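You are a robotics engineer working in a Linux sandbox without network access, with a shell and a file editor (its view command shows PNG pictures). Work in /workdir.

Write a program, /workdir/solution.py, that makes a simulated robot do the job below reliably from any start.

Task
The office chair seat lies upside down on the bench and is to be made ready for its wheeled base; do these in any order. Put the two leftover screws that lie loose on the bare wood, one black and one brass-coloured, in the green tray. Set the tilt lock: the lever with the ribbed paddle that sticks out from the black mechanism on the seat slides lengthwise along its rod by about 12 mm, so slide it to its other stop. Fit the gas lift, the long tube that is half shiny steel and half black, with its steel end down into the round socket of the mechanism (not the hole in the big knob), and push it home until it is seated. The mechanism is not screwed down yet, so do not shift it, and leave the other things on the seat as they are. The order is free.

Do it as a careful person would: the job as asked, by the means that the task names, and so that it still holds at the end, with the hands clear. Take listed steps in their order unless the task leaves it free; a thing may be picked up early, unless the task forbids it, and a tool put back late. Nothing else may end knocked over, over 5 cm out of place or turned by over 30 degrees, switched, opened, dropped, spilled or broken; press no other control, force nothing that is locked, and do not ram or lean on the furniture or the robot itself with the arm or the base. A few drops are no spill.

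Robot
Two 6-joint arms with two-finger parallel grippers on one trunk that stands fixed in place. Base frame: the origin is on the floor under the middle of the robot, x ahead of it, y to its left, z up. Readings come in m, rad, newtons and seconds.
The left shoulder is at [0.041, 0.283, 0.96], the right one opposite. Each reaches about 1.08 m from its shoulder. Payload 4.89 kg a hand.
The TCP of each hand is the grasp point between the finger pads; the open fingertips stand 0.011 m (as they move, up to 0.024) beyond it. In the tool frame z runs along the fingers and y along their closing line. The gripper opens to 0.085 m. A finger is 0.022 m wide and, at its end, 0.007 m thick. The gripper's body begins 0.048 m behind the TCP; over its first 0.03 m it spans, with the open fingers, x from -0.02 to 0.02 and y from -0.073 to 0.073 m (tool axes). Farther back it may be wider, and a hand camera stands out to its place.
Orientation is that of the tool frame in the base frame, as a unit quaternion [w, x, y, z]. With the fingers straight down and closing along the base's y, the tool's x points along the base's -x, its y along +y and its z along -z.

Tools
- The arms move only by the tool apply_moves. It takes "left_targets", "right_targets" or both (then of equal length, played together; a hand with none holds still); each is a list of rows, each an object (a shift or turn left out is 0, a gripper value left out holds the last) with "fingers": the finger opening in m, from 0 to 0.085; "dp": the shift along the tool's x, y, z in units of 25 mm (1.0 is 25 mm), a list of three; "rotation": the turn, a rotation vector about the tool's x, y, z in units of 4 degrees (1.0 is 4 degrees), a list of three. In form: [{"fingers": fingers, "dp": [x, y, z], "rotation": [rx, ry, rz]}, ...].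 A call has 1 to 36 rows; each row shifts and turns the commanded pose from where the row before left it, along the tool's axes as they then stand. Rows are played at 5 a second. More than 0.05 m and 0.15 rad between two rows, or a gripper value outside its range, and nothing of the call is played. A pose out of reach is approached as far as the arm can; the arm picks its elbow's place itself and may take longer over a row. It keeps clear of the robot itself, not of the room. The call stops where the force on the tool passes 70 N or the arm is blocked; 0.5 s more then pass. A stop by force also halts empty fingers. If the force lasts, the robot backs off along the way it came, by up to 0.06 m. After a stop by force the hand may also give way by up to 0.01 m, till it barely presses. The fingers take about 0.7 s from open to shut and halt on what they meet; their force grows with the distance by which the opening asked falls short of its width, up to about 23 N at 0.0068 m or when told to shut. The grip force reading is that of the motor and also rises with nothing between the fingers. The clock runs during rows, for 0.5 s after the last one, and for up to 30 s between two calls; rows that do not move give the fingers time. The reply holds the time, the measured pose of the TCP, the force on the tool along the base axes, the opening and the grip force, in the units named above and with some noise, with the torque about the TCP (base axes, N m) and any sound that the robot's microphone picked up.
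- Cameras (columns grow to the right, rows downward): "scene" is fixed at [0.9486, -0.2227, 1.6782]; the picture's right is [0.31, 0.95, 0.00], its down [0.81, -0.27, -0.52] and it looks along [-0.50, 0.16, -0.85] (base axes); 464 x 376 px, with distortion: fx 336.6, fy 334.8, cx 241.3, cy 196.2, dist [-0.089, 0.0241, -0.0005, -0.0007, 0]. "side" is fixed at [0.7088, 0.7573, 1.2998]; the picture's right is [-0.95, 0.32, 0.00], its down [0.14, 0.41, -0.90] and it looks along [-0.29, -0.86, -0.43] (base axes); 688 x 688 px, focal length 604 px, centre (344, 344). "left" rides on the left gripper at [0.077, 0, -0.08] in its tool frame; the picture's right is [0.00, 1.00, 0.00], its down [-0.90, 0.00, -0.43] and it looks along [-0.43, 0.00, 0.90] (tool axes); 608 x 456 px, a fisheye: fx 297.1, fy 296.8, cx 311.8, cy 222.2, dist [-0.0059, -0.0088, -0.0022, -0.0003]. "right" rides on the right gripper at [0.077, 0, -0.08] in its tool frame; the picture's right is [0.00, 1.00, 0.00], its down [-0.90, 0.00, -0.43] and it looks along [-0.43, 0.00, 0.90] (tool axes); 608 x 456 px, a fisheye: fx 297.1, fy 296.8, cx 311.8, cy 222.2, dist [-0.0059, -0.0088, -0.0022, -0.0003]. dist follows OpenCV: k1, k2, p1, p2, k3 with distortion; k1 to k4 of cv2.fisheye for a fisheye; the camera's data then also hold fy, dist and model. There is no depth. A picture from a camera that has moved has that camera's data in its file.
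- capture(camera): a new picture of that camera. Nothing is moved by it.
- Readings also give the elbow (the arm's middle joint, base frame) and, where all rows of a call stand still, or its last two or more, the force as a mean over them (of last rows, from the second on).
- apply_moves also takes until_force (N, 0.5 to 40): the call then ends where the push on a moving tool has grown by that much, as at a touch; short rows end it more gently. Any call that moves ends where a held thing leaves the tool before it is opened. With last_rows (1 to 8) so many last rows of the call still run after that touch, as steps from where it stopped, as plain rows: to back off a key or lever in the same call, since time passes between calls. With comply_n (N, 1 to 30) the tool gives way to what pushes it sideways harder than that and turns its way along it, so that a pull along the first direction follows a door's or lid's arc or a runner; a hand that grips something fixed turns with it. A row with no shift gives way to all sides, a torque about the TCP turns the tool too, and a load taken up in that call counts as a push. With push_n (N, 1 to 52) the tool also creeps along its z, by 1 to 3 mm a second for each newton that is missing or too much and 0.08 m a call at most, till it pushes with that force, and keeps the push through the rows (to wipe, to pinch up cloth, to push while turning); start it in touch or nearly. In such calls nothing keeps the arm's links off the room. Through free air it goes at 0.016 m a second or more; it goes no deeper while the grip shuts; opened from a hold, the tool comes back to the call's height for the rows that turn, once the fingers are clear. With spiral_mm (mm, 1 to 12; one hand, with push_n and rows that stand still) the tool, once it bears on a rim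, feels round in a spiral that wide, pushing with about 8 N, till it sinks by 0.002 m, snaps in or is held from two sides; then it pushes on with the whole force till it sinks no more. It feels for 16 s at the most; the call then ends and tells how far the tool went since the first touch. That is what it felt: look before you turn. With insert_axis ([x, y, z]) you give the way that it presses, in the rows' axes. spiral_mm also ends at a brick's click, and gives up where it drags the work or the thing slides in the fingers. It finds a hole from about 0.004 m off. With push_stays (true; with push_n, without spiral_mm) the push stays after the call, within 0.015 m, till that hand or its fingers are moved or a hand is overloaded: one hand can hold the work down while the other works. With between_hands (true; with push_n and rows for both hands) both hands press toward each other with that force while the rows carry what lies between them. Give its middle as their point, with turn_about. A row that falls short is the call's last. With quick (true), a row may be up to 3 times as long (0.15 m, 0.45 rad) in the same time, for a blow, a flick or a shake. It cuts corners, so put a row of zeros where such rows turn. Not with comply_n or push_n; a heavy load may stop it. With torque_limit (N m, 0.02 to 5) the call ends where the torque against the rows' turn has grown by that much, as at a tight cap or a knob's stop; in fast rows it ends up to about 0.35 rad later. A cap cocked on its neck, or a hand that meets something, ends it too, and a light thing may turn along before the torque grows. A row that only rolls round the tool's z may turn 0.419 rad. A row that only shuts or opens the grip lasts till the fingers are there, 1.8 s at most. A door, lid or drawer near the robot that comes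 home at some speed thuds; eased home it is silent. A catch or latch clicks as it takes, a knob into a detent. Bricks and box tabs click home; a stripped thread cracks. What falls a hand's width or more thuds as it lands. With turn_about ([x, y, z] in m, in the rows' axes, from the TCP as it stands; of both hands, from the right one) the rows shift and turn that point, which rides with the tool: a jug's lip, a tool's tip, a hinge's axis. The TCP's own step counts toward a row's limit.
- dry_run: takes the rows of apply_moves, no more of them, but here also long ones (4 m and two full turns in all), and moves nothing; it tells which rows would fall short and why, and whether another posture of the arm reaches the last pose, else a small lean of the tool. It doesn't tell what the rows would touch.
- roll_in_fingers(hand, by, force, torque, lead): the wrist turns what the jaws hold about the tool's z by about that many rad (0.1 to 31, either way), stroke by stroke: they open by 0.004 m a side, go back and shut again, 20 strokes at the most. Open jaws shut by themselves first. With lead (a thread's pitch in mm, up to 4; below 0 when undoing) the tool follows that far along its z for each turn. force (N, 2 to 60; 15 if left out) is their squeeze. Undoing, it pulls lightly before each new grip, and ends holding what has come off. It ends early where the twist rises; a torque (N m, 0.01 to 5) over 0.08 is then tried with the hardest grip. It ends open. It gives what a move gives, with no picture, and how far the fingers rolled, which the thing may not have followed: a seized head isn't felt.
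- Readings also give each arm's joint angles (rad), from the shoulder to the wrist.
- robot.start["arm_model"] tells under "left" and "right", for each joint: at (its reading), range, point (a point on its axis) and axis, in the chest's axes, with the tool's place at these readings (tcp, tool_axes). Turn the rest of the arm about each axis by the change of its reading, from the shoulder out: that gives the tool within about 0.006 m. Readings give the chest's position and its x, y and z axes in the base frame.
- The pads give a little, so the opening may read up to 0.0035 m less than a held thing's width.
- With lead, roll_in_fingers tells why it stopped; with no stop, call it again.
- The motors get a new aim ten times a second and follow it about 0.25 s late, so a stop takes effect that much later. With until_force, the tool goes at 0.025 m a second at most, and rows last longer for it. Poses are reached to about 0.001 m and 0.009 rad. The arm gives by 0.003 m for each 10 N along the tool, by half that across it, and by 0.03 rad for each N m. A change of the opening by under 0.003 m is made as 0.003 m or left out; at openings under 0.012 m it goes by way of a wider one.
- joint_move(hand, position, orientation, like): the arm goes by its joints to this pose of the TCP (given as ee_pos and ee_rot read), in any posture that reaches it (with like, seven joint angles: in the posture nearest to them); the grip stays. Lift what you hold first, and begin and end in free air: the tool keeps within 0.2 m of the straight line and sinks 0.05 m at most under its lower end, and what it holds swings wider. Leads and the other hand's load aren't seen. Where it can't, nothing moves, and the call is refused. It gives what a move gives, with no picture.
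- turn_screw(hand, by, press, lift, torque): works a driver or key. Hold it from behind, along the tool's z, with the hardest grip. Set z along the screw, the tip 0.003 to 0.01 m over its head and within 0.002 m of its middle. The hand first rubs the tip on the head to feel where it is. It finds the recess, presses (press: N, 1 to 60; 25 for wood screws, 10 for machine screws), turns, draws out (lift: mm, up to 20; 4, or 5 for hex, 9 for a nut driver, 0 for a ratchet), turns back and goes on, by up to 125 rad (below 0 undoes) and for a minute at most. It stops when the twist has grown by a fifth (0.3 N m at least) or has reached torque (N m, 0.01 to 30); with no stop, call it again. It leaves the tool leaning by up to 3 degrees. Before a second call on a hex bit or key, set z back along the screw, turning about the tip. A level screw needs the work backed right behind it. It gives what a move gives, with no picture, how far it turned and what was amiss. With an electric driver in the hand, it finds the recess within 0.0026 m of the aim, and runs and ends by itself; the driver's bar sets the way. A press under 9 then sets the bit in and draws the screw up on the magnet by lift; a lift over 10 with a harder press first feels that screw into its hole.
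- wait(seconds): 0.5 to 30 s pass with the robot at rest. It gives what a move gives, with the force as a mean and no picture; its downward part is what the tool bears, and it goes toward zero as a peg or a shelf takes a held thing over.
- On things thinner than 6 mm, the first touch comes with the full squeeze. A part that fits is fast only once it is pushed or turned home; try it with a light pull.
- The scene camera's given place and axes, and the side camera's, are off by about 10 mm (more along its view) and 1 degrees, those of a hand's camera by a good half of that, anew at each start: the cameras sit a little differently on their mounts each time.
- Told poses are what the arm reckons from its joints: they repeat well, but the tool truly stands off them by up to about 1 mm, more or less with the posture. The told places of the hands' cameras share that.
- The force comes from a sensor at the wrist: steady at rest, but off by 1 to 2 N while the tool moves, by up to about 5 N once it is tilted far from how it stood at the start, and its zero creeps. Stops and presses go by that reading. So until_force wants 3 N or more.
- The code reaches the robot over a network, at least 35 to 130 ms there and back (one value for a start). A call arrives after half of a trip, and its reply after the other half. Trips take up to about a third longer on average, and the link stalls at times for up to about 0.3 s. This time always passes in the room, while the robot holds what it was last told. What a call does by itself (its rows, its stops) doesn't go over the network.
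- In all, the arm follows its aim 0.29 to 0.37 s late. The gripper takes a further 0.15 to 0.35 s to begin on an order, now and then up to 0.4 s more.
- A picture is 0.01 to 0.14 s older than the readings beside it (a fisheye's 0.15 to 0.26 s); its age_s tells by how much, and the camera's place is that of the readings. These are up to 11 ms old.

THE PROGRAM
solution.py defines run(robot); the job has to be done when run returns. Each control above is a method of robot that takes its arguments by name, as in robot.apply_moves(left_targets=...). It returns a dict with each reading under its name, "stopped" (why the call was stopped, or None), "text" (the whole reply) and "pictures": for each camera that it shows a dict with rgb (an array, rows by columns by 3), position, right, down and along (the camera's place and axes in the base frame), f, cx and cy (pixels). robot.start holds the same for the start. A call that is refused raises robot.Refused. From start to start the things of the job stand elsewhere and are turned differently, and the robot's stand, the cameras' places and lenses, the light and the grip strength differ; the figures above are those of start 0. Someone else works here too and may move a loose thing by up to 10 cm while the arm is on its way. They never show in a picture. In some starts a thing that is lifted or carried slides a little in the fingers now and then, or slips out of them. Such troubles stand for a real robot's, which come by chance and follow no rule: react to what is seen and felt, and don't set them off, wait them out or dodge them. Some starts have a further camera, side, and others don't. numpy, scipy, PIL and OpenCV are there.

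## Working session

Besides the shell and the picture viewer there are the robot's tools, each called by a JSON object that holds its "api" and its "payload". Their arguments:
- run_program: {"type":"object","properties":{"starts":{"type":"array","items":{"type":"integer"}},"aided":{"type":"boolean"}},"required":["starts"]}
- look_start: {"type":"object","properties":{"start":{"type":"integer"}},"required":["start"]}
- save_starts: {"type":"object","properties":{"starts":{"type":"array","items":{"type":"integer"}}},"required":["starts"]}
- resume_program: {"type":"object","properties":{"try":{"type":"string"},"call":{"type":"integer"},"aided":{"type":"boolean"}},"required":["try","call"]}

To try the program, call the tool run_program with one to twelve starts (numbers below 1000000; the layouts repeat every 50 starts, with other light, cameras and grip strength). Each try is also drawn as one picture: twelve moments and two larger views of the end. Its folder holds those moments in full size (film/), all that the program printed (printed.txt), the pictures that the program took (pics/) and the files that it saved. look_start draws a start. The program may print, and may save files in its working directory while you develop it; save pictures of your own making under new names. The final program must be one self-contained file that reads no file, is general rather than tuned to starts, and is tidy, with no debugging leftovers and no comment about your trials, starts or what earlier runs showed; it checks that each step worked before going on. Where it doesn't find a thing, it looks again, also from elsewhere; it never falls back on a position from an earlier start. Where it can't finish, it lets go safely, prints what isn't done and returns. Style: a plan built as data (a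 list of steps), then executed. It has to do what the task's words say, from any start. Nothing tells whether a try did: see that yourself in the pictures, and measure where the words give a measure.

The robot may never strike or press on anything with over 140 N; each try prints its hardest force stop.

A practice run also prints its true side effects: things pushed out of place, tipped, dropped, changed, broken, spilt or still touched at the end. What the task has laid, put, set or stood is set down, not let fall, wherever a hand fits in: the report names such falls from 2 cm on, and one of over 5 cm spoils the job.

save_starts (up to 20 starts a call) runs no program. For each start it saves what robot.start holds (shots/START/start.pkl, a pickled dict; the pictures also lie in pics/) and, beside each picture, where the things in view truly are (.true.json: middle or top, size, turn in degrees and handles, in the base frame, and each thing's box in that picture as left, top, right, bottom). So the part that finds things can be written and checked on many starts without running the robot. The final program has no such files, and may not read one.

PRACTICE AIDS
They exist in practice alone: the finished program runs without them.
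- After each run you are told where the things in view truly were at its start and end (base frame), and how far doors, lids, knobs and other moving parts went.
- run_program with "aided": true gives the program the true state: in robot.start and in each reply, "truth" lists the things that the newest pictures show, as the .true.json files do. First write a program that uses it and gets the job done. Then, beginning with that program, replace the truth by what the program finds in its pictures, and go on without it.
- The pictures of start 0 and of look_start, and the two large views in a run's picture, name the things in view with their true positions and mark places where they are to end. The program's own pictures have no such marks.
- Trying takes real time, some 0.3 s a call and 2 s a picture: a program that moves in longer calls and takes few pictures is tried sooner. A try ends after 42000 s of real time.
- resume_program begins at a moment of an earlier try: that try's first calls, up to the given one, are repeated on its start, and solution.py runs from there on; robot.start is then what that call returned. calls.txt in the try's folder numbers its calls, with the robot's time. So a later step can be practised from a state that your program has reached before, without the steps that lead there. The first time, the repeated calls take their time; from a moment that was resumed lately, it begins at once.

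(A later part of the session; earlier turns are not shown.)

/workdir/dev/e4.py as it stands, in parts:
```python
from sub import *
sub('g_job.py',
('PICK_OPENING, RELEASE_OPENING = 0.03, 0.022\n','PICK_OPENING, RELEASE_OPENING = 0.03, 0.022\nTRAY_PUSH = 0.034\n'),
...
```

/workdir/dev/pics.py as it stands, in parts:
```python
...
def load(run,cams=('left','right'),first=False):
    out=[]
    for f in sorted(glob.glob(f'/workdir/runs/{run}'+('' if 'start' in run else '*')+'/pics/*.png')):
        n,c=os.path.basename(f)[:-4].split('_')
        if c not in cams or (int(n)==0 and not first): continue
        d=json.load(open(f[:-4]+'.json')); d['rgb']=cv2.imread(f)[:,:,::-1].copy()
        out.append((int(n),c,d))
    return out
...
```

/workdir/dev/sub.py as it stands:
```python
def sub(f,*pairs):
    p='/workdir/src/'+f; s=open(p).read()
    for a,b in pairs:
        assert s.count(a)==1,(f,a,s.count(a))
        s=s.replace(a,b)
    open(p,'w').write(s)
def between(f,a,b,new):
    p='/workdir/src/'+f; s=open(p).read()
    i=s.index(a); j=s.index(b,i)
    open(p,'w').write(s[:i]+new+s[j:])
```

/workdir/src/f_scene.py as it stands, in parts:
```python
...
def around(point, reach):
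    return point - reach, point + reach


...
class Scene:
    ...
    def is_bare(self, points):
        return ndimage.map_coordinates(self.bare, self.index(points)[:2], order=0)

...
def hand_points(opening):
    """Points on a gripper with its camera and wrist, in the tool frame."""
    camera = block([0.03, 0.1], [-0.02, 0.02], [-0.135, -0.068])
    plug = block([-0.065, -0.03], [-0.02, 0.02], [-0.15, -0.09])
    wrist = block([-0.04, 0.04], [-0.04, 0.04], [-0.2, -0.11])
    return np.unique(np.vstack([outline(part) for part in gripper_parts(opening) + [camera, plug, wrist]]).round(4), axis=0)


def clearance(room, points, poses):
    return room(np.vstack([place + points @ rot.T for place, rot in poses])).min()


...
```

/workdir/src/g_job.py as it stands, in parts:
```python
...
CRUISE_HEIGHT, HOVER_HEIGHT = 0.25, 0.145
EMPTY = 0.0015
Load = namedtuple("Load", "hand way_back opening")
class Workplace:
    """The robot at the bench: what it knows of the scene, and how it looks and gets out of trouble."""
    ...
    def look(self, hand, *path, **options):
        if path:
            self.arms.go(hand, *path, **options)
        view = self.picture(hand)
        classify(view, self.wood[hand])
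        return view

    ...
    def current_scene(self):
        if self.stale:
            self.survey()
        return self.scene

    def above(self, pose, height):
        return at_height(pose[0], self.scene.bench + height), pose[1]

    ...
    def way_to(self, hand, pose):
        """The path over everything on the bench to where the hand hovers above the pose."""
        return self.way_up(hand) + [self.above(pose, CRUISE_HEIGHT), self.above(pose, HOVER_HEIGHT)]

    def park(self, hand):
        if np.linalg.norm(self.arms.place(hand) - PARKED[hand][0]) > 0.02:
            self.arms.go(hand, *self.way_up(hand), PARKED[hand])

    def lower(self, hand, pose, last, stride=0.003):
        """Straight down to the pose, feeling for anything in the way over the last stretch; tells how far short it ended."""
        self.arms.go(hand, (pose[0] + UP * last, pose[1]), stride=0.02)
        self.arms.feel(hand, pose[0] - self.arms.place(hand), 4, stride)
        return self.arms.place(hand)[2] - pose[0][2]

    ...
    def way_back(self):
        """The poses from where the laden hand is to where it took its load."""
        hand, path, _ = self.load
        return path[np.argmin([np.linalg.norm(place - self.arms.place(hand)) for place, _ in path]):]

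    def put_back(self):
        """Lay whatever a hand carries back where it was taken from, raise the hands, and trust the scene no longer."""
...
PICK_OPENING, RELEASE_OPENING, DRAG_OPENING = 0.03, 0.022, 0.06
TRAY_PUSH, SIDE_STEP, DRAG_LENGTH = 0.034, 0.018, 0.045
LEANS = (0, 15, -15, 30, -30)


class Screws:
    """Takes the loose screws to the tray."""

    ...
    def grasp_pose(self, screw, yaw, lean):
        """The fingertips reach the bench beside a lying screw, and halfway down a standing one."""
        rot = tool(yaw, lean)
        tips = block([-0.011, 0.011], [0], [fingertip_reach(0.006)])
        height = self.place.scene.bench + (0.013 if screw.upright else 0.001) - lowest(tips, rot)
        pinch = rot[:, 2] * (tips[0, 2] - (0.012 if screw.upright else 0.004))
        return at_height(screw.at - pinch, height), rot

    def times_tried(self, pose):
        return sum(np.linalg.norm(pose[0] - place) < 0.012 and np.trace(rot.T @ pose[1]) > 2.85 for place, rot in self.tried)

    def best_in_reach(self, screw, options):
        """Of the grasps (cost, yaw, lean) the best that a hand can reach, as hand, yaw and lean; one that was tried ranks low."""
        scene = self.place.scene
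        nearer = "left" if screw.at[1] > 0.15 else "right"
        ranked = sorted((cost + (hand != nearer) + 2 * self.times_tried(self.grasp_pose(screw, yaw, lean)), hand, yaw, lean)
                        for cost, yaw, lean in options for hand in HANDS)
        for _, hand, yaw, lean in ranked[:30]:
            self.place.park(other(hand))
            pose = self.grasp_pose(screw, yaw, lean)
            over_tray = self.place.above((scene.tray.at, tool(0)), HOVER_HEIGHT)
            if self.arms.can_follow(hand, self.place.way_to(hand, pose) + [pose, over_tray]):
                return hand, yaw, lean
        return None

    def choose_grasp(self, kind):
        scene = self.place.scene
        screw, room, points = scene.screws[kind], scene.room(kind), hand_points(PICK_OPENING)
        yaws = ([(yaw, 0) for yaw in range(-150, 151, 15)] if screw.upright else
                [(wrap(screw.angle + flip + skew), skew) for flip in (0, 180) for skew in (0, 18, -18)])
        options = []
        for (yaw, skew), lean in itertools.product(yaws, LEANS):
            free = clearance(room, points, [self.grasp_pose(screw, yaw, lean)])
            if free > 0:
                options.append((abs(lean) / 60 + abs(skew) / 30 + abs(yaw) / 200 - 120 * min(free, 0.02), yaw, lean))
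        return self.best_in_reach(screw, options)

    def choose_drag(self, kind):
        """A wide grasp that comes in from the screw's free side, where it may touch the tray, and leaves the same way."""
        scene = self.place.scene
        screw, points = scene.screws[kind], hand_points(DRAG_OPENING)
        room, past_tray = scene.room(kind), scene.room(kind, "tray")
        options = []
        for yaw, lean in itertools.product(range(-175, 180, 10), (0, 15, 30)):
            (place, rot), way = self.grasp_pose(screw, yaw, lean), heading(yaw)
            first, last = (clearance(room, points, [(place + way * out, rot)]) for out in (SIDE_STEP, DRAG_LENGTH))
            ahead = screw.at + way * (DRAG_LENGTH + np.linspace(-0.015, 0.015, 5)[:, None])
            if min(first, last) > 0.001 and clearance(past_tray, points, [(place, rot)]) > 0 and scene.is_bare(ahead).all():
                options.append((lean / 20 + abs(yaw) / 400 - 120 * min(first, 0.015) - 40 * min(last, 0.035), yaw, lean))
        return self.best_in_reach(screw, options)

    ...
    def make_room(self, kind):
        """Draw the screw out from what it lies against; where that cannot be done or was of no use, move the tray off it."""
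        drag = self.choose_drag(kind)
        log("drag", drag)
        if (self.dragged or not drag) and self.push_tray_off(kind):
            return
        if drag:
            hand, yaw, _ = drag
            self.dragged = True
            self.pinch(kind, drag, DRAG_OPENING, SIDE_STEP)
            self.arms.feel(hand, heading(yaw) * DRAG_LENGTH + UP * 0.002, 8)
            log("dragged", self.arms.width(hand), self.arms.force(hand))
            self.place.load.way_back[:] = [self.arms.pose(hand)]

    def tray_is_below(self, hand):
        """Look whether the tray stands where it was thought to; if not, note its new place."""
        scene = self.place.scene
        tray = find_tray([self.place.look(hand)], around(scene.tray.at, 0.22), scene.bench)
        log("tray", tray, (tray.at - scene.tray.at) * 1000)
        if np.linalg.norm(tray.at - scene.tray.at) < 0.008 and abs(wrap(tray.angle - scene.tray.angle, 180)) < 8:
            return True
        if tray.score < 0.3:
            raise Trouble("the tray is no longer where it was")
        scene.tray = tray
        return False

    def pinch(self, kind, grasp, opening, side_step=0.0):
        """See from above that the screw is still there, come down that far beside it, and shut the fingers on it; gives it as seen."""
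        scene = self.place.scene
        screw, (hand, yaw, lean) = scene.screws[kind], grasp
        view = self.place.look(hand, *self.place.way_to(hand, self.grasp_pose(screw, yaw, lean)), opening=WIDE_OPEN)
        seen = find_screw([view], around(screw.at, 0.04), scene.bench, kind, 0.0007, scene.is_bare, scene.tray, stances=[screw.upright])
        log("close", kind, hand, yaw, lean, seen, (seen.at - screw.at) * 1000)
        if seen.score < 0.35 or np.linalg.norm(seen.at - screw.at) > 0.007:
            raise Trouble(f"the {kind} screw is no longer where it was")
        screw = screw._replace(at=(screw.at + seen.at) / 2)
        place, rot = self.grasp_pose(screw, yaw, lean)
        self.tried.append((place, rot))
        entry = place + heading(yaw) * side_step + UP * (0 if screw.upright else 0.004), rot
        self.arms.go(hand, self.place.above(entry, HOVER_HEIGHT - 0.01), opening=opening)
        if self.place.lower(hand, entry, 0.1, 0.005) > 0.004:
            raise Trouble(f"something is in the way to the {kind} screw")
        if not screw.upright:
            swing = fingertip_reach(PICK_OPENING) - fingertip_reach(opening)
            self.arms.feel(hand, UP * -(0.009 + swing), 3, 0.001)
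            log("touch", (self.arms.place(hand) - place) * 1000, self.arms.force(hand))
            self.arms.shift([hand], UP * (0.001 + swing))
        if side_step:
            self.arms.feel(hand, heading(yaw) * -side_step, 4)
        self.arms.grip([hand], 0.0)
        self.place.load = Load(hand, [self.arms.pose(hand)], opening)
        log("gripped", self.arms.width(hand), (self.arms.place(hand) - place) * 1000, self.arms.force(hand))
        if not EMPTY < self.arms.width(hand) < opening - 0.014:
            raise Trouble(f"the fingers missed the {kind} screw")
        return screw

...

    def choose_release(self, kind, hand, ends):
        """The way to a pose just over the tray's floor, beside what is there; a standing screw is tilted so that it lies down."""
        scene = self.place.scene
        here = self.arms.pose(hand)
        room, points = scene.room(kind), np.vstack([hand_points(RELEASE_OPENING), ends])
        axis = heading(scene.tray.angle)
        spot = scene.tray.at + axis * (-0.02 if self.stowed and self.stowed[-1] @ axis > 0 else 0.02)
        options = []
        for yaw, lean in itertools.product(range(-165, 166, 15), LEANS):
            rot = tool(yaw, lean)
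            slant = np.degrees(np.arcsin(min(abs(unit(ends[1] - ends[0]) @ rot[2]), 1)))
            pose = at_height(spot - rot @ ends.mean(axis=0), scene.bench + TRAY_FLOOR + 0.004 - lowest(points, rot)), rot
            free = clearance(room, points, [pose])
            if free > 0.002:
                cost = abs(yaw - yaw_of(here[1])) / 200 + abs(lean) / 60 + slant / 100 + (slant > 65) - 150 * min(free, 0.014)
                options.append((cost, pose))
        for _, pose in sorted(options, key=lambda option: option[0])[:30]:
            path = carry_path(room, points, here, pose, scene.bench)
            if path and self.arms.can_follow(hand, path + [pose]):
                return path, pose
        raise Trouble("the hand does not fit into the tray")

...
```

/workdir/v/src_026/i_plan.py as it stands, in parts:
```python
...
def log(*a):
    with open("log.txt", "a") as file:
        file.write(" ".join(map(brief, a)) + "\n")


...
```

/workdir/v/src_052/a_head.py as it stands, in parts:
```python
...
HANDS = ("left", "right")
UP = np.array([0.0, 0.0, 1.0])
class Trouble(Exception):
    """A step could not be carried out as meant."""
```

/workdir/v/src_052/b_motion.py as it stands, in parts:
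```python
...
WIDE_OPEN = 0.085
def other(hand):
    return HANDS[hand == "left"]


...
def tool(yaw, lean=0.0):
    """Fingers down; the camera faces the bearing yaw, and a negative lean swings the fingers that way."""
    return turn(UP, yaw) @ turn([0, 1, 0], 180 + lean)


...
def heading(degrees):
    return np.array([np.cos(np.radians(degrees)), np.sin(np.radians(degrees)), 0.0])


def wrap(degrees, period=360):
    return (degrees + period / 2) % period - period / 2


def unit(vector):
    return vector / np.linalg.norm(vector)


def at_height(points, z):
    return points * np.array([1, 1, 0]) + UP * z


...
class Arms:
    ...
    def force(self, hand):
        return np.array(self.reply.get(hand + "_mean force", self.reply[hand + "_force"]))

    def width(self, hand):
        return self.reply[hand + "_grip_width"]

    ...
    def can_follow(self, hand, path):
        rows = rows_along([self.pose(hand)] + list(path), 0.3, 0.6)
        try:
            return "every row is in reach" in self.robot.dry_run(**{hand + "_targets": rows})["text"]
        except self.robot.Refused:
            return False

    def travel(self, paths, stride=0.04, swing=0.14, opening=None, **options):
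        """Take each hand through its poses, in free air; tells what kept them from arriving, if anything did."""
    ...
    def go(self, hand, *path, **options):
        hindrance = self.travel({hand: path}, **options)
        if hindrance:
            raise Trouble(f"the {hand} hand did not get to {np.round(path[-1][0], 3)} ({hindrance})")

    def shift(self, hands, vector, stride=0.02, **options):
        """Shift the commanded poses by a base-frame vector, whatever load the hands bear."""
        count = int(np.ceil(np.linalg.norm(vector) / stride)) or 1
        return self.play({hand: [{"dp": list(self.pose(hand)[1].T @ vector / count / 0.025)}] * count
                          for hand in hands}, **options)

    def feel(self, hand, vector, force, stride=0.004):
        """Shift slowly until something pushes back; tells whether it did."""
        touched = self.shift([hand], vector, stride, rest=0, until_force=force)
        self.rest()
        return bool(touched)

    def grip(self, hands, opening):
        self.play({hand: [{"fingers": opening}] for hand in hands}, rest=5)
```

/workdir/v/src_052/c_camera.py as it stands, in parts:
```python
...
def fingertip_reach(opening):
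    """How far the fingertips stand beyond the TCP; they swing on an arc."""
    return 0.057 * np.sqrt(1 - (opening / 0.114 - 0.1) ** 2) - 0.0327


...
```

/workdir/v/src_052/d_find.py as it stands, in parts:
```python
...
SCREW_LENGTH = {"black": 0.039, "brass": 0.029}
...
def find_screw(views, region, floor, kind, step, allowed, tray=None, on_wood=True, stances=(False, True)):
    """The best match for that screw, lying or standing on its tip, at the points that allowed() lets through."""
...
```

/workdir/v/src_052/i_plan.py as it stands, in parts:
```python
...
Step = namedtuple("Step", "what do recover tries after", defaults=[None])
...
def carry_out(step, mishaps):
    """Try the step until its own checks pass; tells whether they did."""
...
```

View /workdir/v/a.png

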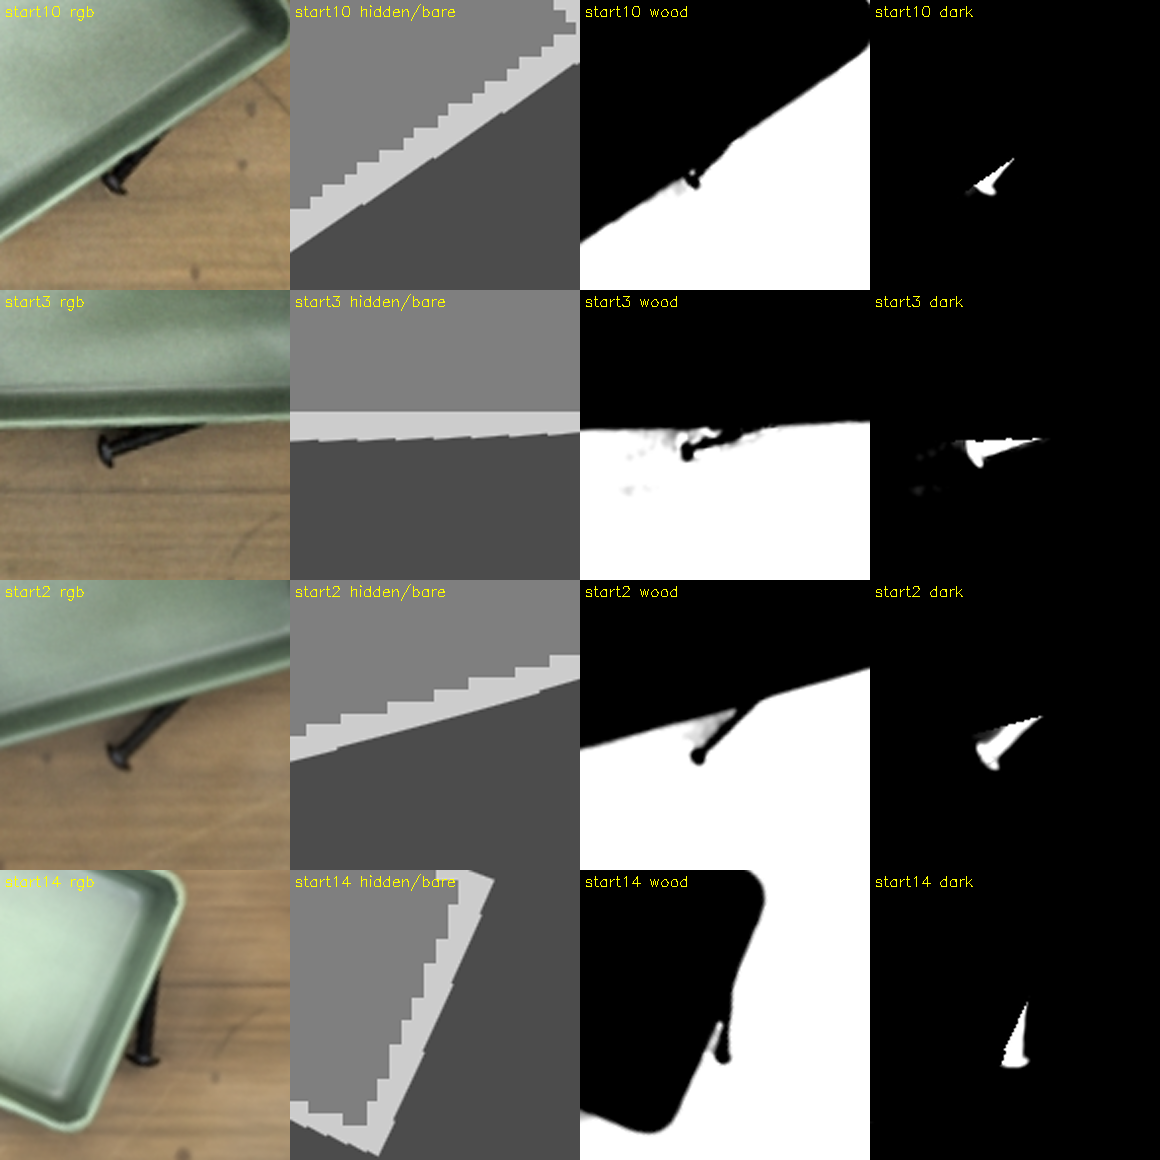

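```bash
cd /workdir && cat > dev/t1.py <<'E'
from sub import *
sub('g_job.py',
('''LEANS = (0, 15, -15, 30, -30)

''','''LEANS = (0, 15, -15, 30, -30)

Grasp = namedtuple("Grasp", "hand yaw lean side_step")

'''),
('''        """Of the grasps (cost, yaw, lean) the best that a hand can reach, as hand, yaw and lean; one that was tried ranks low."""''',
'''        """Of the options (cost, yaw, lean, side step) the best grasp that a hand can reach; one that was tried ranks low."""'''),
('''        ranked = sorted((cost + (hand != nearer) + 2 * self.times_tried(self.grasp_pose(screw, yaw, lean)), hand, yaw, lean)
                        for cost, yaw, lean in options for hand in HANDS)
        for _, hand, yaw, lean in ranked[:30]:
            self.place.park(other(hand))
            pose = self.grasp_pose(screw, yaw, lean)
            over_tray = self.place.above((scene.tray.at, tool(0)), HOVER_HEIGHT)
            if self.arms.can_follow(hand, self.place.way_to(hand, pose) + [pose, over_tray]):
                return hand, yaw, lean
''','''        ranked = sorted((cost + (hand != nearer) + 2 * self.times_tried(self.grasp_pose(screw, yaw, lean)), Grasp(hand, yaw, lean, step))
                        for cost, yaw, lean, step in options for hand in HANDS)
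        for _, grasp in ranked[:30]:
            self.place.park(other(grasp.hand))
            pose = self.grasp_pose(screw, grasp.yaw, grasp.lean)
            over_tray = self.place.above((scene.tray.at, tool(0)), HOVER_HEIGHT)
            if self.arms.can_follow(grasp.hand, self.place.way_to(grasp.hand, pose) + [pose, over_tray]):
                return grasp
'''),
('- 120 * min(free, 0.02), yaw, lean))','- 120 * min(free, 0.02), yaw, lean, 0.0))'),
('''        for yaw, lean in itertools.product(range(-175, 180, 10), (0, 15, 30)):
            (place, rot), way = self.grasp_pose(screw, yaw, lean), heading(yaw)
''','''        for yaw, lean, side in itertools.product(range(-160, 161, 10), LEANS, (-1, 1)):
            (place, rot), way = self.grasp_pose(screw, yaw, lean), side * heading(yaw)
'''),
('''                options.append((lean / 20 + abs(yaw) / 400 - 120 * min(first, 0.015) - 40 * min(last, 0.035), yaw, lean))
''','''                cost = abs(lean) / 20 + abs(yaw) / 400 - 120 * min(first, 0.015) - 40 * min(last, 0.035)
                options.append((cost, yaw, lean, side * SIDE_STEP))
'''))
between('g_job.py','''            hand, yaw, _ = drag
''','    def tray_is_below(self, hand):','''            screw = self.place.scene.screws[kind]
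            self.dragged = True
            self.hover(screw, drag)
            self.pinch(kind, screw, drag, DRAG_OPENING)
            self.arms.feel(drag.hand, unit(heading(drag.yaw) * drag.side_step) * DRAG_LENGTH + UP * 0.002, 8)
            log("dragged", self.arms.width(drag.hand), self.arms.force(drag.hand))
            self.place.load.way_back[:] = [self.arms.pose(drag.hand)]

''')
between('g_job.py','    def pinch(self, kind, grasp','    def choose_release(self, kind, hand, ends):','''    def hover(self, screw, grasp):
        pose = self.grasp_pose(screw, grasp.yaw, grasp.lean)
        self.tried.append(pose)
        self.arms.go(grasp.hand, *self.place.way_to(grasp.hand, pose), opening=WIDE_OPEN)

    def pinch(self, kind, screw, grasp, opening):
        """Come down over the screw, or beside it and then step in, and shut the fingers on it."""
        hand, yaw, lean, side_step = grasp
        place, rot = self.grasp_pose(screw, yaw, lean)
        entry = place + heading(yaw) * side_step + UP * (0 if screw.upright else 0.004), rot
        self.arms.go(hand, self.place.above(entry, HOVER_HEIGHT - 0.01), opening=opening)
        if self.place.lower(hand, entry, 0.1, 0.005) > 0.004:
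            raise Trouble(f"something is in the way to the {kind} screw")
        if not screw.upright:
            swing = fingertip_reach(PICK_OPENING) - fingertip_reach(opening)
            self.arms.feel(hand, UP * -(0.009 + swing), 3, 0.001)
            log("touch", (self.arms.place(hand) - place) * 1000, self.arms.force(hand))
            self.arms.shift([hand], UP * (0.001 + swing))
        if side_step:
            self.arms.feel(hand, heading(yaw) * -side_step, 4)
        self.arms.grip([hand], 0.0)
        self.place.load = Load(hand, [self.arms.pose(hand)], opening)
        log("gripped", self.arms.width(hand), (self.arms.place(hand) - place) * 1000, self.arms.force(hand))
        if not EMPTY < self.arms.width(hand) < opening - 0.014:
            raise Trouble(f"the fingers missed the {kind} screw")

    def pick(self, kind):
        """Take the screw; gives the hand and the screw's ends in that hand's frame."""
        scene = self.place.scene
        screw, grasp = scene.screws[kind], self.choose_grasp(kind)
        if not grasp:
            self.make_room(kind)
            raise Trouble(f"no hand fitted around the {kind} screw")
        self.hover(screw, grasp)
        view = self.place.look(grasp.hand)
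        seen = find_screw([view], around(screw.at, 0.04), scene.bench, kind, 0.0007, scene.is_bare, scene.tray, stances=[screw.upright])
        log("close", kind, grasp, seen, (seen.at - screw.at) * 1000)
        if seen.score < 0.35 or np.linalg.norm(seen.at - screw.at) > 0.007:
            raise Trouble(f"the {kind} screw is no longer where it was")
        screw = screw._replace(at=(screw.at + seen.at) / 2)
        self.pinch(kind, screw, grasp, PICK_OPENING)
        foot, length = at_height(screw.at, scene.bench), SCREW_LENGTH[kind]
        ends = [foot, foot + UP * length] if screw.upright else [foot + side * heading(grasp.yaw) * length / 2 for side in (-1, 1)]
        place, rot = self.arms.pose(grasp.hand)
        return grasp.hand, (np.array(ends) - place) @ rot

''')
E
dev/py dev/t1.py && python3 dev/build.py && python3 dev/lint.py | head -8
cat > dev/st6.py <<'E'


def run(robot):
    """Test only: leave a screw against the tray or by the seat, then stow it."""
    mode = int(abs(robot.start["left_ee_pos"][0]) * 1e4) % 6
    kind = "brass" if mode == 3 else "black"
    place = Workplace(robot)
    arms, screws = place.arms, Screws(place)
    scene = place.current_scene()
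    screw, tray = scene.screws[kind], scene.tray
    if mode < 4:
        hand, ends = screws.pick(kind)
        p, r = arms.pose(hand)
        quarter = max(range(4), key=lambda q: heading(tray.angle + 90 * q) @ unit(screw.at - tray.at + np.array([-0.03, 0.03, 0])))
        normal, deep = tray.angle + 90 * quarter, (0.065, 0.045)[quarter % 2]
        skew = (0, 15, 30, 0)[mode]
        gap = 0.005 + 0.0195 * np.sin(np.radians(skew)) + 0.006 * (mode == 3)
        yaw = wrap(normal + 90 + skew, 180)
        q = at_height(tray.at + heading(normal) * (deep + gap), p[2] + 0.028)
        print(arms.travel({hand: [(p + UP * 0.11, r), (q + UP * 0.08, tool(yaw)), (q, tool(yaw))]}, stride=0.02))
        arms.grip([hand], 0.025)
        print("staged at tray, skew", skew, kind)
    else:
        grasp = Grasp("right", screw.angle % 180 - 90, 0, 0.0)
        screws.hover(screw, grasp)
        screws.pinch("black", screw, grasp, 0.06)
        p, r = arms.pose("right")
        room = scene.room("black")
        yaw, lean = (0, -15) if mode == 4 else (-20, -15)
        for dx in np.arange(0.14, 0, -0.002):
            q, rq = screws.grasp_pose(screw._replace(at=screw.at + np.array([dx, 0, 0])), yaw, lean)
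            if scene.is_bare((screw.at + np.array([dx + 0.004, 0, 0]))[None]).all() and clearance(room, hand_points(0.06), [(q, rq)]) > 0.002:
                break
        print(arms.travel({"right": [(p + UP * 0.003, r), (p + UP * 0.003, tool(yaw)), (at_height(p, q[2] + 0.002), rq), (q + UP * 0.002, rq)]}, stride=0.015))
        arms.grip(["right"], 0.06)
        print("staged at seat", dx)
    place.load = None
    screws.tried.clear()
    place.put_back()
    mishaps = (Trouble, robot.Refused, ValueError, IndexError, cv2.error)
    print(carry_out(Step(kind, partial(screws.stow, kind), place.put_back, 5), mishaps))
E
python3 dev/stage.py dev/st6.py
```

```text
1531 lines
unused top: ['run']
unused methods: []
attrs only stored: []
log unused ['only'] undefined []
misses unused [] undefined ['views', 'pairs']
fit unused [] undefined ['evidence', 'boxes', 'darkness', 'views']
long lines [(122, 156)]
triple blanks 0 trailing ws 0
1531 lines
```

{"api": "run_program", "payload": {"starts": [3,10,2,8,22,6]}}

```text
start 3: the program ran to its end; ended at 462 s after 222 calls; force stops 0; side effects: none; picture: runs/055_start3/film.png
truly, at the start (base frame, m): extra long blackened cross-head screw middle [0.515, -0.085, 0.754], turned -90.0 degrees; green parts tray middle [0.396, -0.143, 0.762], turned 91.0 degrees; brass-coloured cross-head screw middle [0.61, 0.169, 0.764], turned 20.0 degrees; tilt housing middle [0.882, -0.103, 0.856], turned to -0.0 degrees (shut 0.0, open 14.0); gas lift middle [0.585, 0.216, 0.775], turned 90.0 degrees; gas lift sleeve middle [0.729, 0.216, 0.775], turned to 0.0 degrees (shut 0.0, open 360.0); scrap of clear wrapping film middle [0.666, -0.275, 0.83], its own corners [[0.646, -0.238, 0.825], [0.636,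 -0.307, 0.825], [0.685, -0.309, 0.825], [0.694, -0.251, 0.825]], 87% lying open; sliding end of the gas lift middle [0.78, 0.216, 0.775], slid to 0.0005 (shut 0.0, open 0.085); black screwdriver middle [0.743, -0.22, 0.838], turned -147.0 degrees; cross-head screw middle [0.808, 0.09, 0.815], turned -90.0 degrees; cross-head screw middle [0.715, -0.315, 0.815], turned -90.0 degrees; tilt tension knob middle [0.84, -0.097, 0.911], turned to 360.0 degrees (shut 0.0, open 1080.0); long cross-head screw middle [0.756, -0.058, 0.829], turned -37.0 degrees; cross-head screw middle [0.859, 0.013, 0.829], turned 62.0 degrees; washer middle [0.769, -0.099, 0.826], turned -90.0 degrees; cross-head screw middle [0.754, -0.081, 0.829], turned -62.0 degrees
truly, at the end (base frame, m): extra long blackened cross-head screw middle [0.358, -0.093, 0.754], turned 161.0 degrees; green parts tray middle [0.404, -0.145, 0.769], turned 96.0 degrees; brass-coloured cross-head screw middle [0.61, 0.169, 0.764], turned 20.0 degrees; tilt housing middle [0.882, -0.103, 0.856], turned to -0.0 degrees (shut 0.0, open 14.0); scrap of clear wrapping film middle [0.666, -0.275, 0.83], its own corners [[0.646, -0.238, 0.825], [0.636, -0.307, 0.825], [0.685, -0.309, 0.825], [0.694, -0.251, 0.825]], 87% lying open; cross-head screw middle [0.613, 0.55, 0.758], turned -82.0 degrees; black screwdriver middle [0.743, -0.22, 0.838], turned -147.0 degrees; cross-head screw middle [0.624, 0.524, 0.758], turned 174.0 degrees; cross-head screw middle [0.618, 0.574, 0.758], turned -126.0 degrees; cross-head screw middle [0.613, 0.592, 0.758], turned -114.0 degrees; red screw tray middle [0.63, 0.56, 0.762], turned -90.0 degrees; cross-head screw middle [0.642, 0.568, 0.758], turned 140.0 degrees; cross-head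 screw middle [0.651, 0.527, 0.758], turned -54.0 degrees; washer middle [0.618, 0.679, 0.755], turned -90.0 degrees; cross-head screw middle [0.715, -0.315, 0.815], turned -90.0 degrees; washer middle [0.613, 0.706, 0.755], turned -90.0 degrees
truly, parts that move: tilt housing turns from 0 (shut) to 14 (open) degrees: -0 at the start, -0 to -0 on the way, -0 at the end; gas lift sleeve turns from 0 (shut) to 360 (open) degrees: 0 at the start, 0 to 0 on the way, 0 at the end; sliding end of the gas lift slides from 0 (shut) to 85 (open) mm: 0.5 at the start, 0.5 to 0.5 on the way, 0.5 at the end; tilt tension knob turns from 0 (shut) to 1080 (open) degrees: 360 at the start, 360 to 360 on the way, 360 at the end; height lever turns from 0 (shut) to 25 (open) degrees: -0 at the start, -0 to -0 on the way, -0 at the end; tilt lock slide of the height lever slides from 0 (shut) to 12 (open) mm: 0 at the start, 0 to 0 on the way, 0 at the end; front right plate thread slides from 0 (shut) to 0 (open) mm: -0 at the start, -0 to -0 on the way, -0 at the end; gas lift release pin slides from 0 (shut) to 7 (open) mm: -0 at the start, -0 to -0 on the way, -0 at the end
None
staged at tray, skew 0 black
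black: the black screw is not to be seen in the tray
black: the hand does not fit into the tray
black: the black screw is not to be seen in the tray
black: the black screw is not to be seen in the tray
black: the black screw is not to be seen in the tray
False

start 10: the program ran to its end; ended at 366 s after 172 calls; force stops 0; side effects: none; picture: runs/055_start10/film.png
truly, at the start (base frame, m): extra long blackened cross-head screw middle [0.465, -0.085, 0.754], turned -90.0 degrees; green parts tray middle [0.303, -0.258, 0.762], turned 124.0 degrees; brass-coloured cross-head screw middle [0.319, 0.137, 0.764], turned -111.0 degrees; tilt housing middle [0.832, -0.103, 0.856], turned to -0.0 degrees (shut 0.0, open 14.0); scrap of clear wrapping film middle [0.616, -0.275, 0.83], its own corners [[0.596, -0.238, 0.825], [0.586, -0.307, 0.825], [0.635, -0.309, 0.825], [0.644, -0.251, 0.825]], 87% lying open; cross-head screw middle [0.665, -0.315, 0.815], turned -90.0 degrees; black screwdriver middle [0.693, -0.22, 0.838], turned -147.0 degrees; cross-head screw middle [0.799, -0.324, 0.815], turned -90.0 degrees; height lever middle [0.874, -0.315, 0.87], turned to -0.0 degrees (shut 0.0, open 25.0); left front armrest thread middle [0.625, 0.1, 0.79], slid to -0.0 (shut 0.0, open 0.0); gas lift middle [0.535, 0.216, 0.775], turned 90.0 degrees; tilt tension knob middle [0.79, -0.097, 0.911], turned to 360.0 degrees (shut 0.0, open 1080.0); cross-head screw middle [0.758, 0.09, 0.815], turned -90.0 degrees; washer middle [0.719, -0.099, 0.826], turned -90.0 degrees; gas lift sleeve middle [0.679, 0.216, 0.775], turned to 0.0 degrees (shut 0.0, open 360.0); cross-head screw middle [0.715, -0.087, 0.829], turned -78.0 degrees
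truly, at the end (base frame, m): extra long blackened cross-head screw middle [0.286, -0.244, 0.758], turned -153.0 degrees; green parts tray middle [0.299, -0.26, 0.762], turned 122.0 degrees; brass-coloured cross-head screw middle [0.319, 0.137, 0.764], turned -111.0 degrees; tilt housing middle [0.832, -0.103, 0.856], turned to -0.0 degrees (shut 0.0, open 14.0); cross-head screw middle [0.563, 0.55, 0.758], turned -82.0 degrees; scrap of clear wrapping film middle [0.616, -0.275, 0.83], its own corners [[0.596, -0.238, 0.825], [0.586, -0.307, 0.825], [0.635, -0.309, 0.825], [0.644, -0.251, 0.825]], 87% lying open; cross-head screw middle [0.574, 0.524, 0.758], turned 174.0 degrees; cross-head screw middle [0.568, 0.574, 0.758], turned -126.0 degrees; cross-head screw middle [0.563, 0.592, 0.758], turned -114.0 degrees; red screw tray middle [0.58, 0.56, 0.762], turned -90.0 degrees; cross-head screw middle [0.592, 0.568, 0.758], turned 140.0 degrees; cross-head screw middle [0.601, 0.527, 0.758], turned -54.0 degrees; washer middle [0.568, 0.679, 0.755], turned -90.0 degrees; washer middle [0.592, 0.678, 0.755], turned -90.0 degrees; washer middle [0.563, 0.706, 0.755], turned -90.0 degrees; screw-in key middle [0.69, 0.632, 0.791], slid to -0.0 (shut 0.0, open 0.003)
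truly, parts that move: tilt housing turns from 0 (shut) to 14 (open) degrees: -0 at the start, -0 to -0 on the way, -0 at the end; height lever turns from 0 (shut) to 25 (open) degrees: -0 at the start, -0 to -0 on the way, -0 at the end; left front armrest thread slides from 0 (shut) to 0 (open) mm: -0 at the start, -0 to -0 on the way, -0 at the end; tilt tension knob turns from 0 (shut) to 1080 (open) degrees: 360 at the start, 360 to 360 on the way, 360 at the end; gas lift sleeve turns from 0 (shut) to 360 (open) degrees: 0 at the start, 0 to 0 on the way, 0 at the end; front right plate thread slides from 0 (shut) to 0 (open) mm: -0 at the start, -0 to -0 on the way, -0 at the end; gas lift release pin slides from 0 (shut) to 7 (open) mm: -0 at the start, -0 to -0 on the way, -0 at the end; right bench drawer slides from 0 (shut) to 330 (open) mm: 0 at the start, 0 to 0 on the way, 0 at the end
None
staged at tray, skew 15 black
black: no hand fitted around the black screw
black: no hand fitted around the black screw
True

start 2: the program ran to its end; ended at 267 s after 129 calls; force stops 0; side effects: none; picture: runs/055_start2/film.png
truly, at the start (base frame, m): extra long blackened cross-head screw middle [0.515, -0.035, 0.754], turned -90.0 degrees; green parts tray middle [0.335, -0.119, 0.762], turned 105.0 degrees; brass-coloured cross-head screw middle [0.538, 0.224, 0.764], turned -10.0 degrees; tilt housing middle [0.882, -0.053, 0.856], turned to -0.0 degrees (shut 0.0, open 14.0); scrap of clear wrapping film middle [0.666, -0.225, 0.83], its own corners [[0.646, -0.188, 0.825], [0.636, -0.257, 0.825], [0.685, -0.259, 0.825], [0.694, -0.201, 0.825]], 87% lying open; cross-head screw middle [0.715, -0.265, 0.815], turned -90.0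 degrees; black screwdriver middle [0.743, -0.17, 0.838], turned -147.0 degrees; gas lift middle [0.585, 0.266, 0.775], turned 90.0 degrees; height lever middle [0.924, -0.265, 0.87], turned to -0.0 degrees (shut 0.0, open 25.0); tilt tension knob middle [0.84, -0.047, 0.911], turned to 360.0 degrees (shut 0.0, open 1080.0); gas lift sleeve middle [0.729, 0.266, 0.775], turned to 0.0 degrees (shut 0.0, open 360.0); washer middle [0.769, -0.049, 0.826], turned -90.0 degrees; cross-head screw middle [0.765, -0.037, 0.829], turned -78.0 degrees; cross-head screw middle [0.754, -0.031, 0.829], turned -62.0 degrees; cross-head screw middle [0.808, 0.14, 0.815], turned -90.0 degrees
truly, at the end (base frame, m): extra long blackened cross-head screw middle [0.328, -0.1, 0.758], turned 109.0 degrees; green parts tray middle [0.334, -0.12, 0.762], turned 106.0 degrees; brass-coloured cross-head screw middle [0.538, 0.224, 0.764], turned -10.0 degrees; tilt housing middle [0.882, -0.053, 0.856], turned to -0.0 degrees (shut 0.0, open 14.0); scrap of clear wrapping film middle [0.666, -0.225, 0.83], its own corners [[0.646, -0.188, 0.825], [0.636, -0.257, 0.825], [0.685, -0.259, 0.825], [0.694, -0.201, 0.825]], 87% lying open; cross-head screw middle [0.624, 0.574, 0.758], turned 174.0 degrees; cross-head screw middle [0.613, 0.6, 0.758], turned -82.0 degrees; cross-head screw middle [0.618, 0.624, 0.758], turned -126.0 degrees; red screw tray middle [0.63, 0.61, 0.762], turned -90.0 degrees; cross-head screw middle [0.613, 0.642, 0.758], turned -114.0 degrees; right bench drawer middle [0.485, 0.079, 0.623], slid to 0.0 (shut 0.0, open 0.33); cross-head screw middle [0.651, 0.577, 0.758], turned -54.0 degrees; cross-head screw middle [0.642, 0.618, 0.758], turned 140.0 degrees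; black screwdriver middle [0.743, -0.17, 0.838], turned -147.0 degrees; gas lift middle [0.585, 0.266, 0.775], turned 90.0 degrees; washer middle [0.618, 0.729, 0.755], turned -90.0 degrees
truly, parts that move: tilt housing turns from 0 (shut) to 14 (open) degrees: -0 at the start, -0 to -0 on the way, -0 at the end; height lever turns from 0 (shut) to 25 (open) degrees: -0 at the start, -0 to -0 on the way, -0 at the end; tilt tension knob turns from 0 (shut) to 1080 (open) degrees: 360 at the start, 360 to 360 on the way, 360 at the end; gas lift sleeve turns from 0 (shut) to 360 (open) degrees: 0 at the start, 0 to 0 on the way, 0 at the end; gas lift release pin slides from 0 (shut) to 7 (open) mm: -0 at the start, -0 to -0 on the way, -0 at the end; left front armrest thread slides from 0 (shut) to 0 (open) mm: -0 at the start, -0 to -0 on the way, -0 at the end; right bench drawer slides from 0 (shut) to 330 (open) mm: 0 at the start, 0 to 0 on the way, 0 at the end; tilt lock slide of the height lever slides from 0 (shut) to 12 (open) mm: 0 at the start, 0 to 0 on the way, 0 at the end
None
staged at tray, skew 30 black
black: no hand fitted around the black screw
True

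start 8: the program ran to its end; ended at 269 s after 120 calls; force stops 0; side effects: none; picture: runs/055_start8/film.png
truly, at the start (base frame, m): extra long blackened cross-head screw middle [0.415, -0.085, 0.754], turned -90.0 degrees; green parts tray middle [0.301, -0.273, 0.762], turned -65.0 degrees; brass-coloured cross-head screw middle [0.339, 0.144, 0.764], turned 158.0 degrees; tilt housing middle [0.782, -0.103, 0.856], turned to -0.0 degrees (shut 0.0, open 14.0); scrap of clear wrapping film middle [0.566, -0.275, 0.83], its own corners [[0.546, -0.238, 0.825], [0.536, -0.307, 0.825], [0.585, -0.309, 0.825], [0.594, -0.251, 0.825]], 87% lying open; black screwdriver middle [0.643, -0.22, 0.838], turned -147.0 degrees; cross-head screw middle [0.615, -0.315, 0.815], turned -90.0 degrees; tilt tension knob middle [0.74, -0.097, 0.911], turned to 360.0 degrees (shut 0.0, open 1080.0); cross-head screw middle [0.708, 0.09, 0.815], turned -90.0 degrees; washer middle [0.669, -0.099, 0.826], turned -90.0 degrees; cross-head screw middle [0.654, -0.081, 0.829], turned -62.0 degrees; cross-head screw middle [0.665, -0.087, 0.829], turned -78.0 degrees; long cross-head screw middle [0.656, -0.058, 0.829], turned -37.0 degrees; gas lift middle [0.485, 0.216, 0.775], turned 90.0 degrees; gas lift sleeve middle [0.629, 0.216, 0.775], turned to 0.0 degrees (shut 0.0, open 360.0); cross-head screw middle [0.759, 0.013, 0.829], turned 62.0 degrees
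truly, at the end (base frame, m): extra long blackened cross-head screw middle [0.415, -0.085, 0.754], turned -90.0 degrees; green parts tray middle [0.302, -0.276, 0.762], turned -66.0 degrees; brass-coloured cross-head screw middle [0.287, -0.262, 0.759], turned -82.0 degrees; tilt housing middle [0.782, -0.103, 0.856], turned to -0.0 degrees (shut 0.0, open 14.0); scrap of clear wrapping film middle [0.566, -0.275, 0.83], its own corners [[0.546, -0.238, 0.825], [0.536, -0.307, 0.825], [0.585, -0.309, 0.825], [0.594, -0.251, 0.825]], 87% lying open; cross-head screw middle [0.615, -0.315, 0.815], turned -90.0 degrees; cross-head screw middle [0.513, 0.55, 0.758], turned -82.0 degrees; cross-head screw middle [0.524, 0.524, 0.758], turned 174.0 degrees; cross-head screw middle [0.518, 0.574, 0.758], turned -126.0 degrees; cross-head screw middle [0.513, 0.592, 0.758], turned -114.0 degrees; red screw tray middle [0.53, 0.56, 0.762], turned -90.0 degrees; cross-head screw middle [0.551, 0.527, 0.758], turned -54.0 degrees; cross-head screw middle [0.542, 0.568, 0.758], turned 140.0 degrees; black screwdriver middle [0.643, -0.22, 0.838], turned -147.0 degrees; screw-in key middle [0.64, 0.632, 0.791], slid to -0.0 (shut 0.0, open 0.003); driver bit middle [0.64, 0.562, 0.77], turned to 0.0 degrees (shut 0.0, open 360.0)
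truly, parts that move: tilt housing turns from 0 (shut) to 14 (open) degrees: -0 at the start, -0 to -0 on the way, -0 at the end; tilt tension knob turns from 0 (shut) to 1080 (open) degrees: 360 at the start, 360 to 360 on the way, 360 at the end; gas lift sleeve turns from 0 (shut) to 360 (open) degrees: 0 at the start, 0 to 0 on the way, 0 at the end; sliding end of the gas lift slides from 0 (shut) to 85 (open) mm: 0.5 at the start, 0.5 to 0.5 on the way, 0.5 at the end; height lever turns from 0 (shut) to 25 (open) degrees: -0 at the start, -0 to -0 on the way, -0 at the end; left front armrest thread slides from 0 (shut) to 0 (open) mm: -0 at the start, -0 to -0 on the way, -0 at the end; front right plate thread slides from 0 (shut) to 0 (open) mm: -0 at the start, -0 to -0 on the way, -0 at the end; gas lift release pin slides from 0 (shut) to 7 (open) mm: -0 at the start, -0 to -0 on the way, -0 at the end
None
staged at tray, skew 0 brass
brass: no hand fitted around the brass screw
True

start 22: the program ran to its end; ended at 460 s after 230 calls; force stops 0; side effects: none; picture: runs/055_start22/film.png
truly, at the start (base frame, m): extra long blackened cross-head screw middle [0.465, -0.035, 0.754], turned -90.0 degrees; green parts tray middle [0.326, -0.174, 0.762], turned 74.0 degrees; brass-coloured cross-head screw middle [0.389, 0.039, 0.764], turned -94.0 degrees; tilt housing middle [0.832, -0.053, 0.856], turned to -0.0 degrees (shut 0.0, open 14.0); left front armrest thread middle [0.625, 0.15, 0.79], slid to -0.0 (shut 0.0, open 0.0); cross-head screw middle [0.758, 0.14, 0.815], turned -90.0 degrees; gas lift sleeve middle [0.679, 0.266, 0.775], turned to 0.0 degrees (shut 0.0, open 360.0); gas lift middle [0.535, 0.266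, 0.775], turned 90.0 degrees; scrap of clear wrapping film middle [0.616, -0.225, 0.83], its own corners [[0.596, -0.188, 0.825], [0.586, -0.257, 0.825], [0.635, -0.259, 0.825], [0.644, -0.201, 0.825]], 87% lying open; sliding end of the gas lift middle [0.73, 0.266, 0.775], slid to 0.0005 (shut 0.0, open 0.085); long cross-head screw middle [0.706, -0.008, 0.829], turned -37.0 degrees; cross-head screw middle [0.665, -0.265, 0.815], turned -90.0 degrees; cross-head screw middle [0.809, 0.063, 0.829], turned 62.0 degrees; cross-head screw middle [0.704, -0.031, 0.829], turned -62.0 degrees; cross-head screw middle [0.804, 0.042, 0.829], turned 18.0 degrees; tilt tension knob middle [0.79, -0.047, 0.911], turned to 360.0 degrees (shut 0.0, open 1080.0)
truly, at the end (base frame, m): extra long blackened cross-head screw middle [0.551, -0.078, 0.754], turned -22.0 degrees; green parts tray middle [0.326, -0.174, 0.762], turned 74.0 degrees; brass-coloured cross-head screw middle [0.389, 0.039, 0.764], turned -94.0 degrees; tilt housing middle [0.832, -0.053, 0.856], turned to -0.0 degrees (shut 0.0, open 14.0); cross-head screw middle [0.574, 0.574, 0.758], turned 174.0 degrees; cross-head screw middle [0.563, 0.6, 0.758], turned -82.0 degrees; cross-head screw middle [0.568, 0.624, 0.758], turned -126.0 degrees; red screw tray middle [0.58, 0.61, 0.762], turned -90.0 degrees; cross-head screw middle [0.601, 0.577, 0.758], turned -54.0 degrees; cross-head screw middle [0.563, 0.642, 0.758], turned -114.0 degrees; cross-head screw middle [0.592, 0.618, 0.758], turned 140.0 degrees; driver bit middle [0.69, 0.612, 0.77], turned to 0.0 degrees (shut 0.0, open 360.0); washer middle [0.568, 0.729, 0.755], turned -90.0 degrees; gas lift middle [0.535, 0.266, 0.775], turned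 90.0 degrees; screw-in key middle [0.69, 0.682, 0.791], slid to -0.0 (shut 0.0, open 0.003); washer middle [0.592, 0.728, 0.755], turned -90.0 degrees
truly, parts that move: tilt housing turns from 0 (shut) to 14 (open) degrees: -0 at the start, -0 to -0 on the way, -0 at the end; left front armrest thread slides from 0 (shut) to 0 (open) mm: -0 at the start, -0 to -0 on the way, -0 at the end; gas lift sleeve turns from 0 (shut) to 360 (open) degrees: 0 at the start, 0 to 0 on the way, 0 at the end; sliding end of the gas lift slides from 0 (shut) to 85 (open) mm: 0.5 at the start, 0.5 to 0.5 on the way, 0.5 at the end; tilt tension knob turns from 0 (shut) to 1080 (open) degrees: 360 at the start, 360 to 360 on the way, 360 at the end; height lever turns from 0 (shut) to 25 (open) degrees: -0 at the start, -0 to -0 on the way, -0 at the end; gas lift release pin slides from 0 (shut) to 7 (open) mm: -0 at the start, -0 to -0 on the way, -0 at the end; right bench drawer slides from 0 (shut) to 330 (open) mm: 0 at the start, 0 to 0 on the way, 0 at the end
None
staged at seat 0.07999999999999996
black: the fingers missed the black screw
black: the fingers missed the black screw
black: the black screw is not to be seen in the tray
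black: the black screw is not to be seen in the tray
black: no hand fitted around the black screw
False

start 6: the program ran to its end; ended at 361 s after 167 calls; force stops 0; side effects: none; picture: runs/055_start6/film.png
truly, at the start (base frame, m): extra long blackened cross-head screw middle [0.465, 0.015, 0.754], turned -90.0 degrees; green parts tray middle [0.418, -0.071, 0.762], turned -176.0 degrees; brass-coloured cross-head screw middle [0.316, 0.173, 0.764], turned 178.0 degrees; tilt housing middle [0.832, -0.003, 0.856], turned to -0.0 degrees (shut 0.0, open 14.0); scrap of clear wrapping film middle [0.616, -0.175, 0.83], its own corners [[0.596, -0.138, 0.825], [0.586, -0.207, 0.825], [0.635, -0.209, 0.825], [0.644, -0.151, 0.825]], 87% lying open; cross-head screw middle [0.665, -0.215, 0.815], turned -90.0 degrees; black screwdriver middle [0.693, -0.12, 0.838], turned -147.0 degrees; cross-head screw middle [0.799, -0.224, 0.815], turned -90.0 degrees; height lever middle [0.874, -0.215, 0.87], turned to -0.0 degrees (shut 0.0, open 25.0); left front armrest thread middle [0.625, 0.2, 0.79], slid to -0.0 (shut 0.0, open 0.0); gas lift middle [0.535, 0.316, 0.775], turned 90.0 degrees; tilt tension knob middle [0.79, 0.003, 0.911], turned to 360.0 degrees (shut 0.0, open 1080.0); washer middle [0.719, 0.001, 0.826], turned -90.0 degrees; gas lift sleeve middle [0.679, 0.316, 0.775], turned to 0.0 degrees (shut 0.0, open 360.0); cross-head screw middle [0.758, 0.19, 0.815], turned -90.0 degrees; cross-head screw middle [0.715, 0.013, 0.829], turned -78.0 degrees
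truly, at the end (base frame, m): extra long blackened cross-head screw middle [0.433, -0.07, 0.758], turned -27.0 degrees; green parts tray middle [0.418, -0.071, 0.762], turned -176.0 degrees; brass-coloured cross-head screw middle [0.316, 0.173, 0.764], turned 178.0 degrees; tilt housing middle [0.832, -0.003, 0.856], turned to -0.0 degrees (shut 0.0, open 14.0); scrap of clear wrapping film middle [0.616, -0.175, 0.83], its own corners [[0.596, -0.138, 0.825], [0.586, -0.207, 0.825], [0.635, -0.209, 0.825], [0.644, -0.151, 0.825]], 87% lying open; black screwdriver middle [0.693, -0.12, 0.838], turned -147.0 degrees; cross-head screw middle [0.665, -0.215, 0.815], turned -90.0 degrees; cross-head screw middle [0.704, 0.019, 0.829], turned -62.0 degrees; cross-head screw middle [0.715, 0.013, 0.829], turned -78.0 degrees; washer middle [0.719, 0.001, 0.826], turned -90.0 degrees; long cross-head screw middle [0.706, 0.042, 0.829], turned -37.0 degrees; cross-head screw middle [0.574, 0.624, 0.758], turned 174.0 degrees; cross-head screw middle [0.563, 0.65, 0.758], turned -82.0 degrees; cross-head screw middle [0.601, 0.627, 0.758], turned -54.0 degrees; gas lift release pin middle [0.386, 0.316, 0.775], slid to -0.0 (shut 0.0, open 0.007); cross-head screw middle [0.568, 0.674, 0.758], turned -126.0 degrees
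truly, parts that move: tilt housing turns from 0 (shut) to 14 (open) degrees: -0 at the start, -0 to -0 on the way, -0 at the end; height lever turns from 0 (shut) to 25 (open) degrees: -0 at the start, -0 to -0 on the way, -0 at the end; left front armrest thread slides from 0 (shut) to 0 (open) mm: -0 at the start, -0 to -0 on the way, -0 at the end; tilt tension knob turns from 0 (shut) to 1080 (open) degrees: 360 at the start, 360 to 360 on the way, 360 at the end; gas lift sleeve turns from 0 (shut) to 360 (open) degrees: 0 at the start, 0 to 0 on the way, 0 at the end; right rear armrest thread slides from 0 (shut) to 0 (open) mm: -0 at the start, -0 to -0 on the way, -0 at the end; gas lift release pin slides from 0 (shut) to 7 (open) mm: -0 at the start, -0 to -0 on the way, -0 at the end; right bench drawer slides from 0 (shut) to 330 (open) mm: 0 at the start, 0 to 0 on the way, 0 at the end
None
staged at seat 0.061999999999999944
black: no hand fitted around the black screw
black: the black screw slipped out of the fingers
True
```

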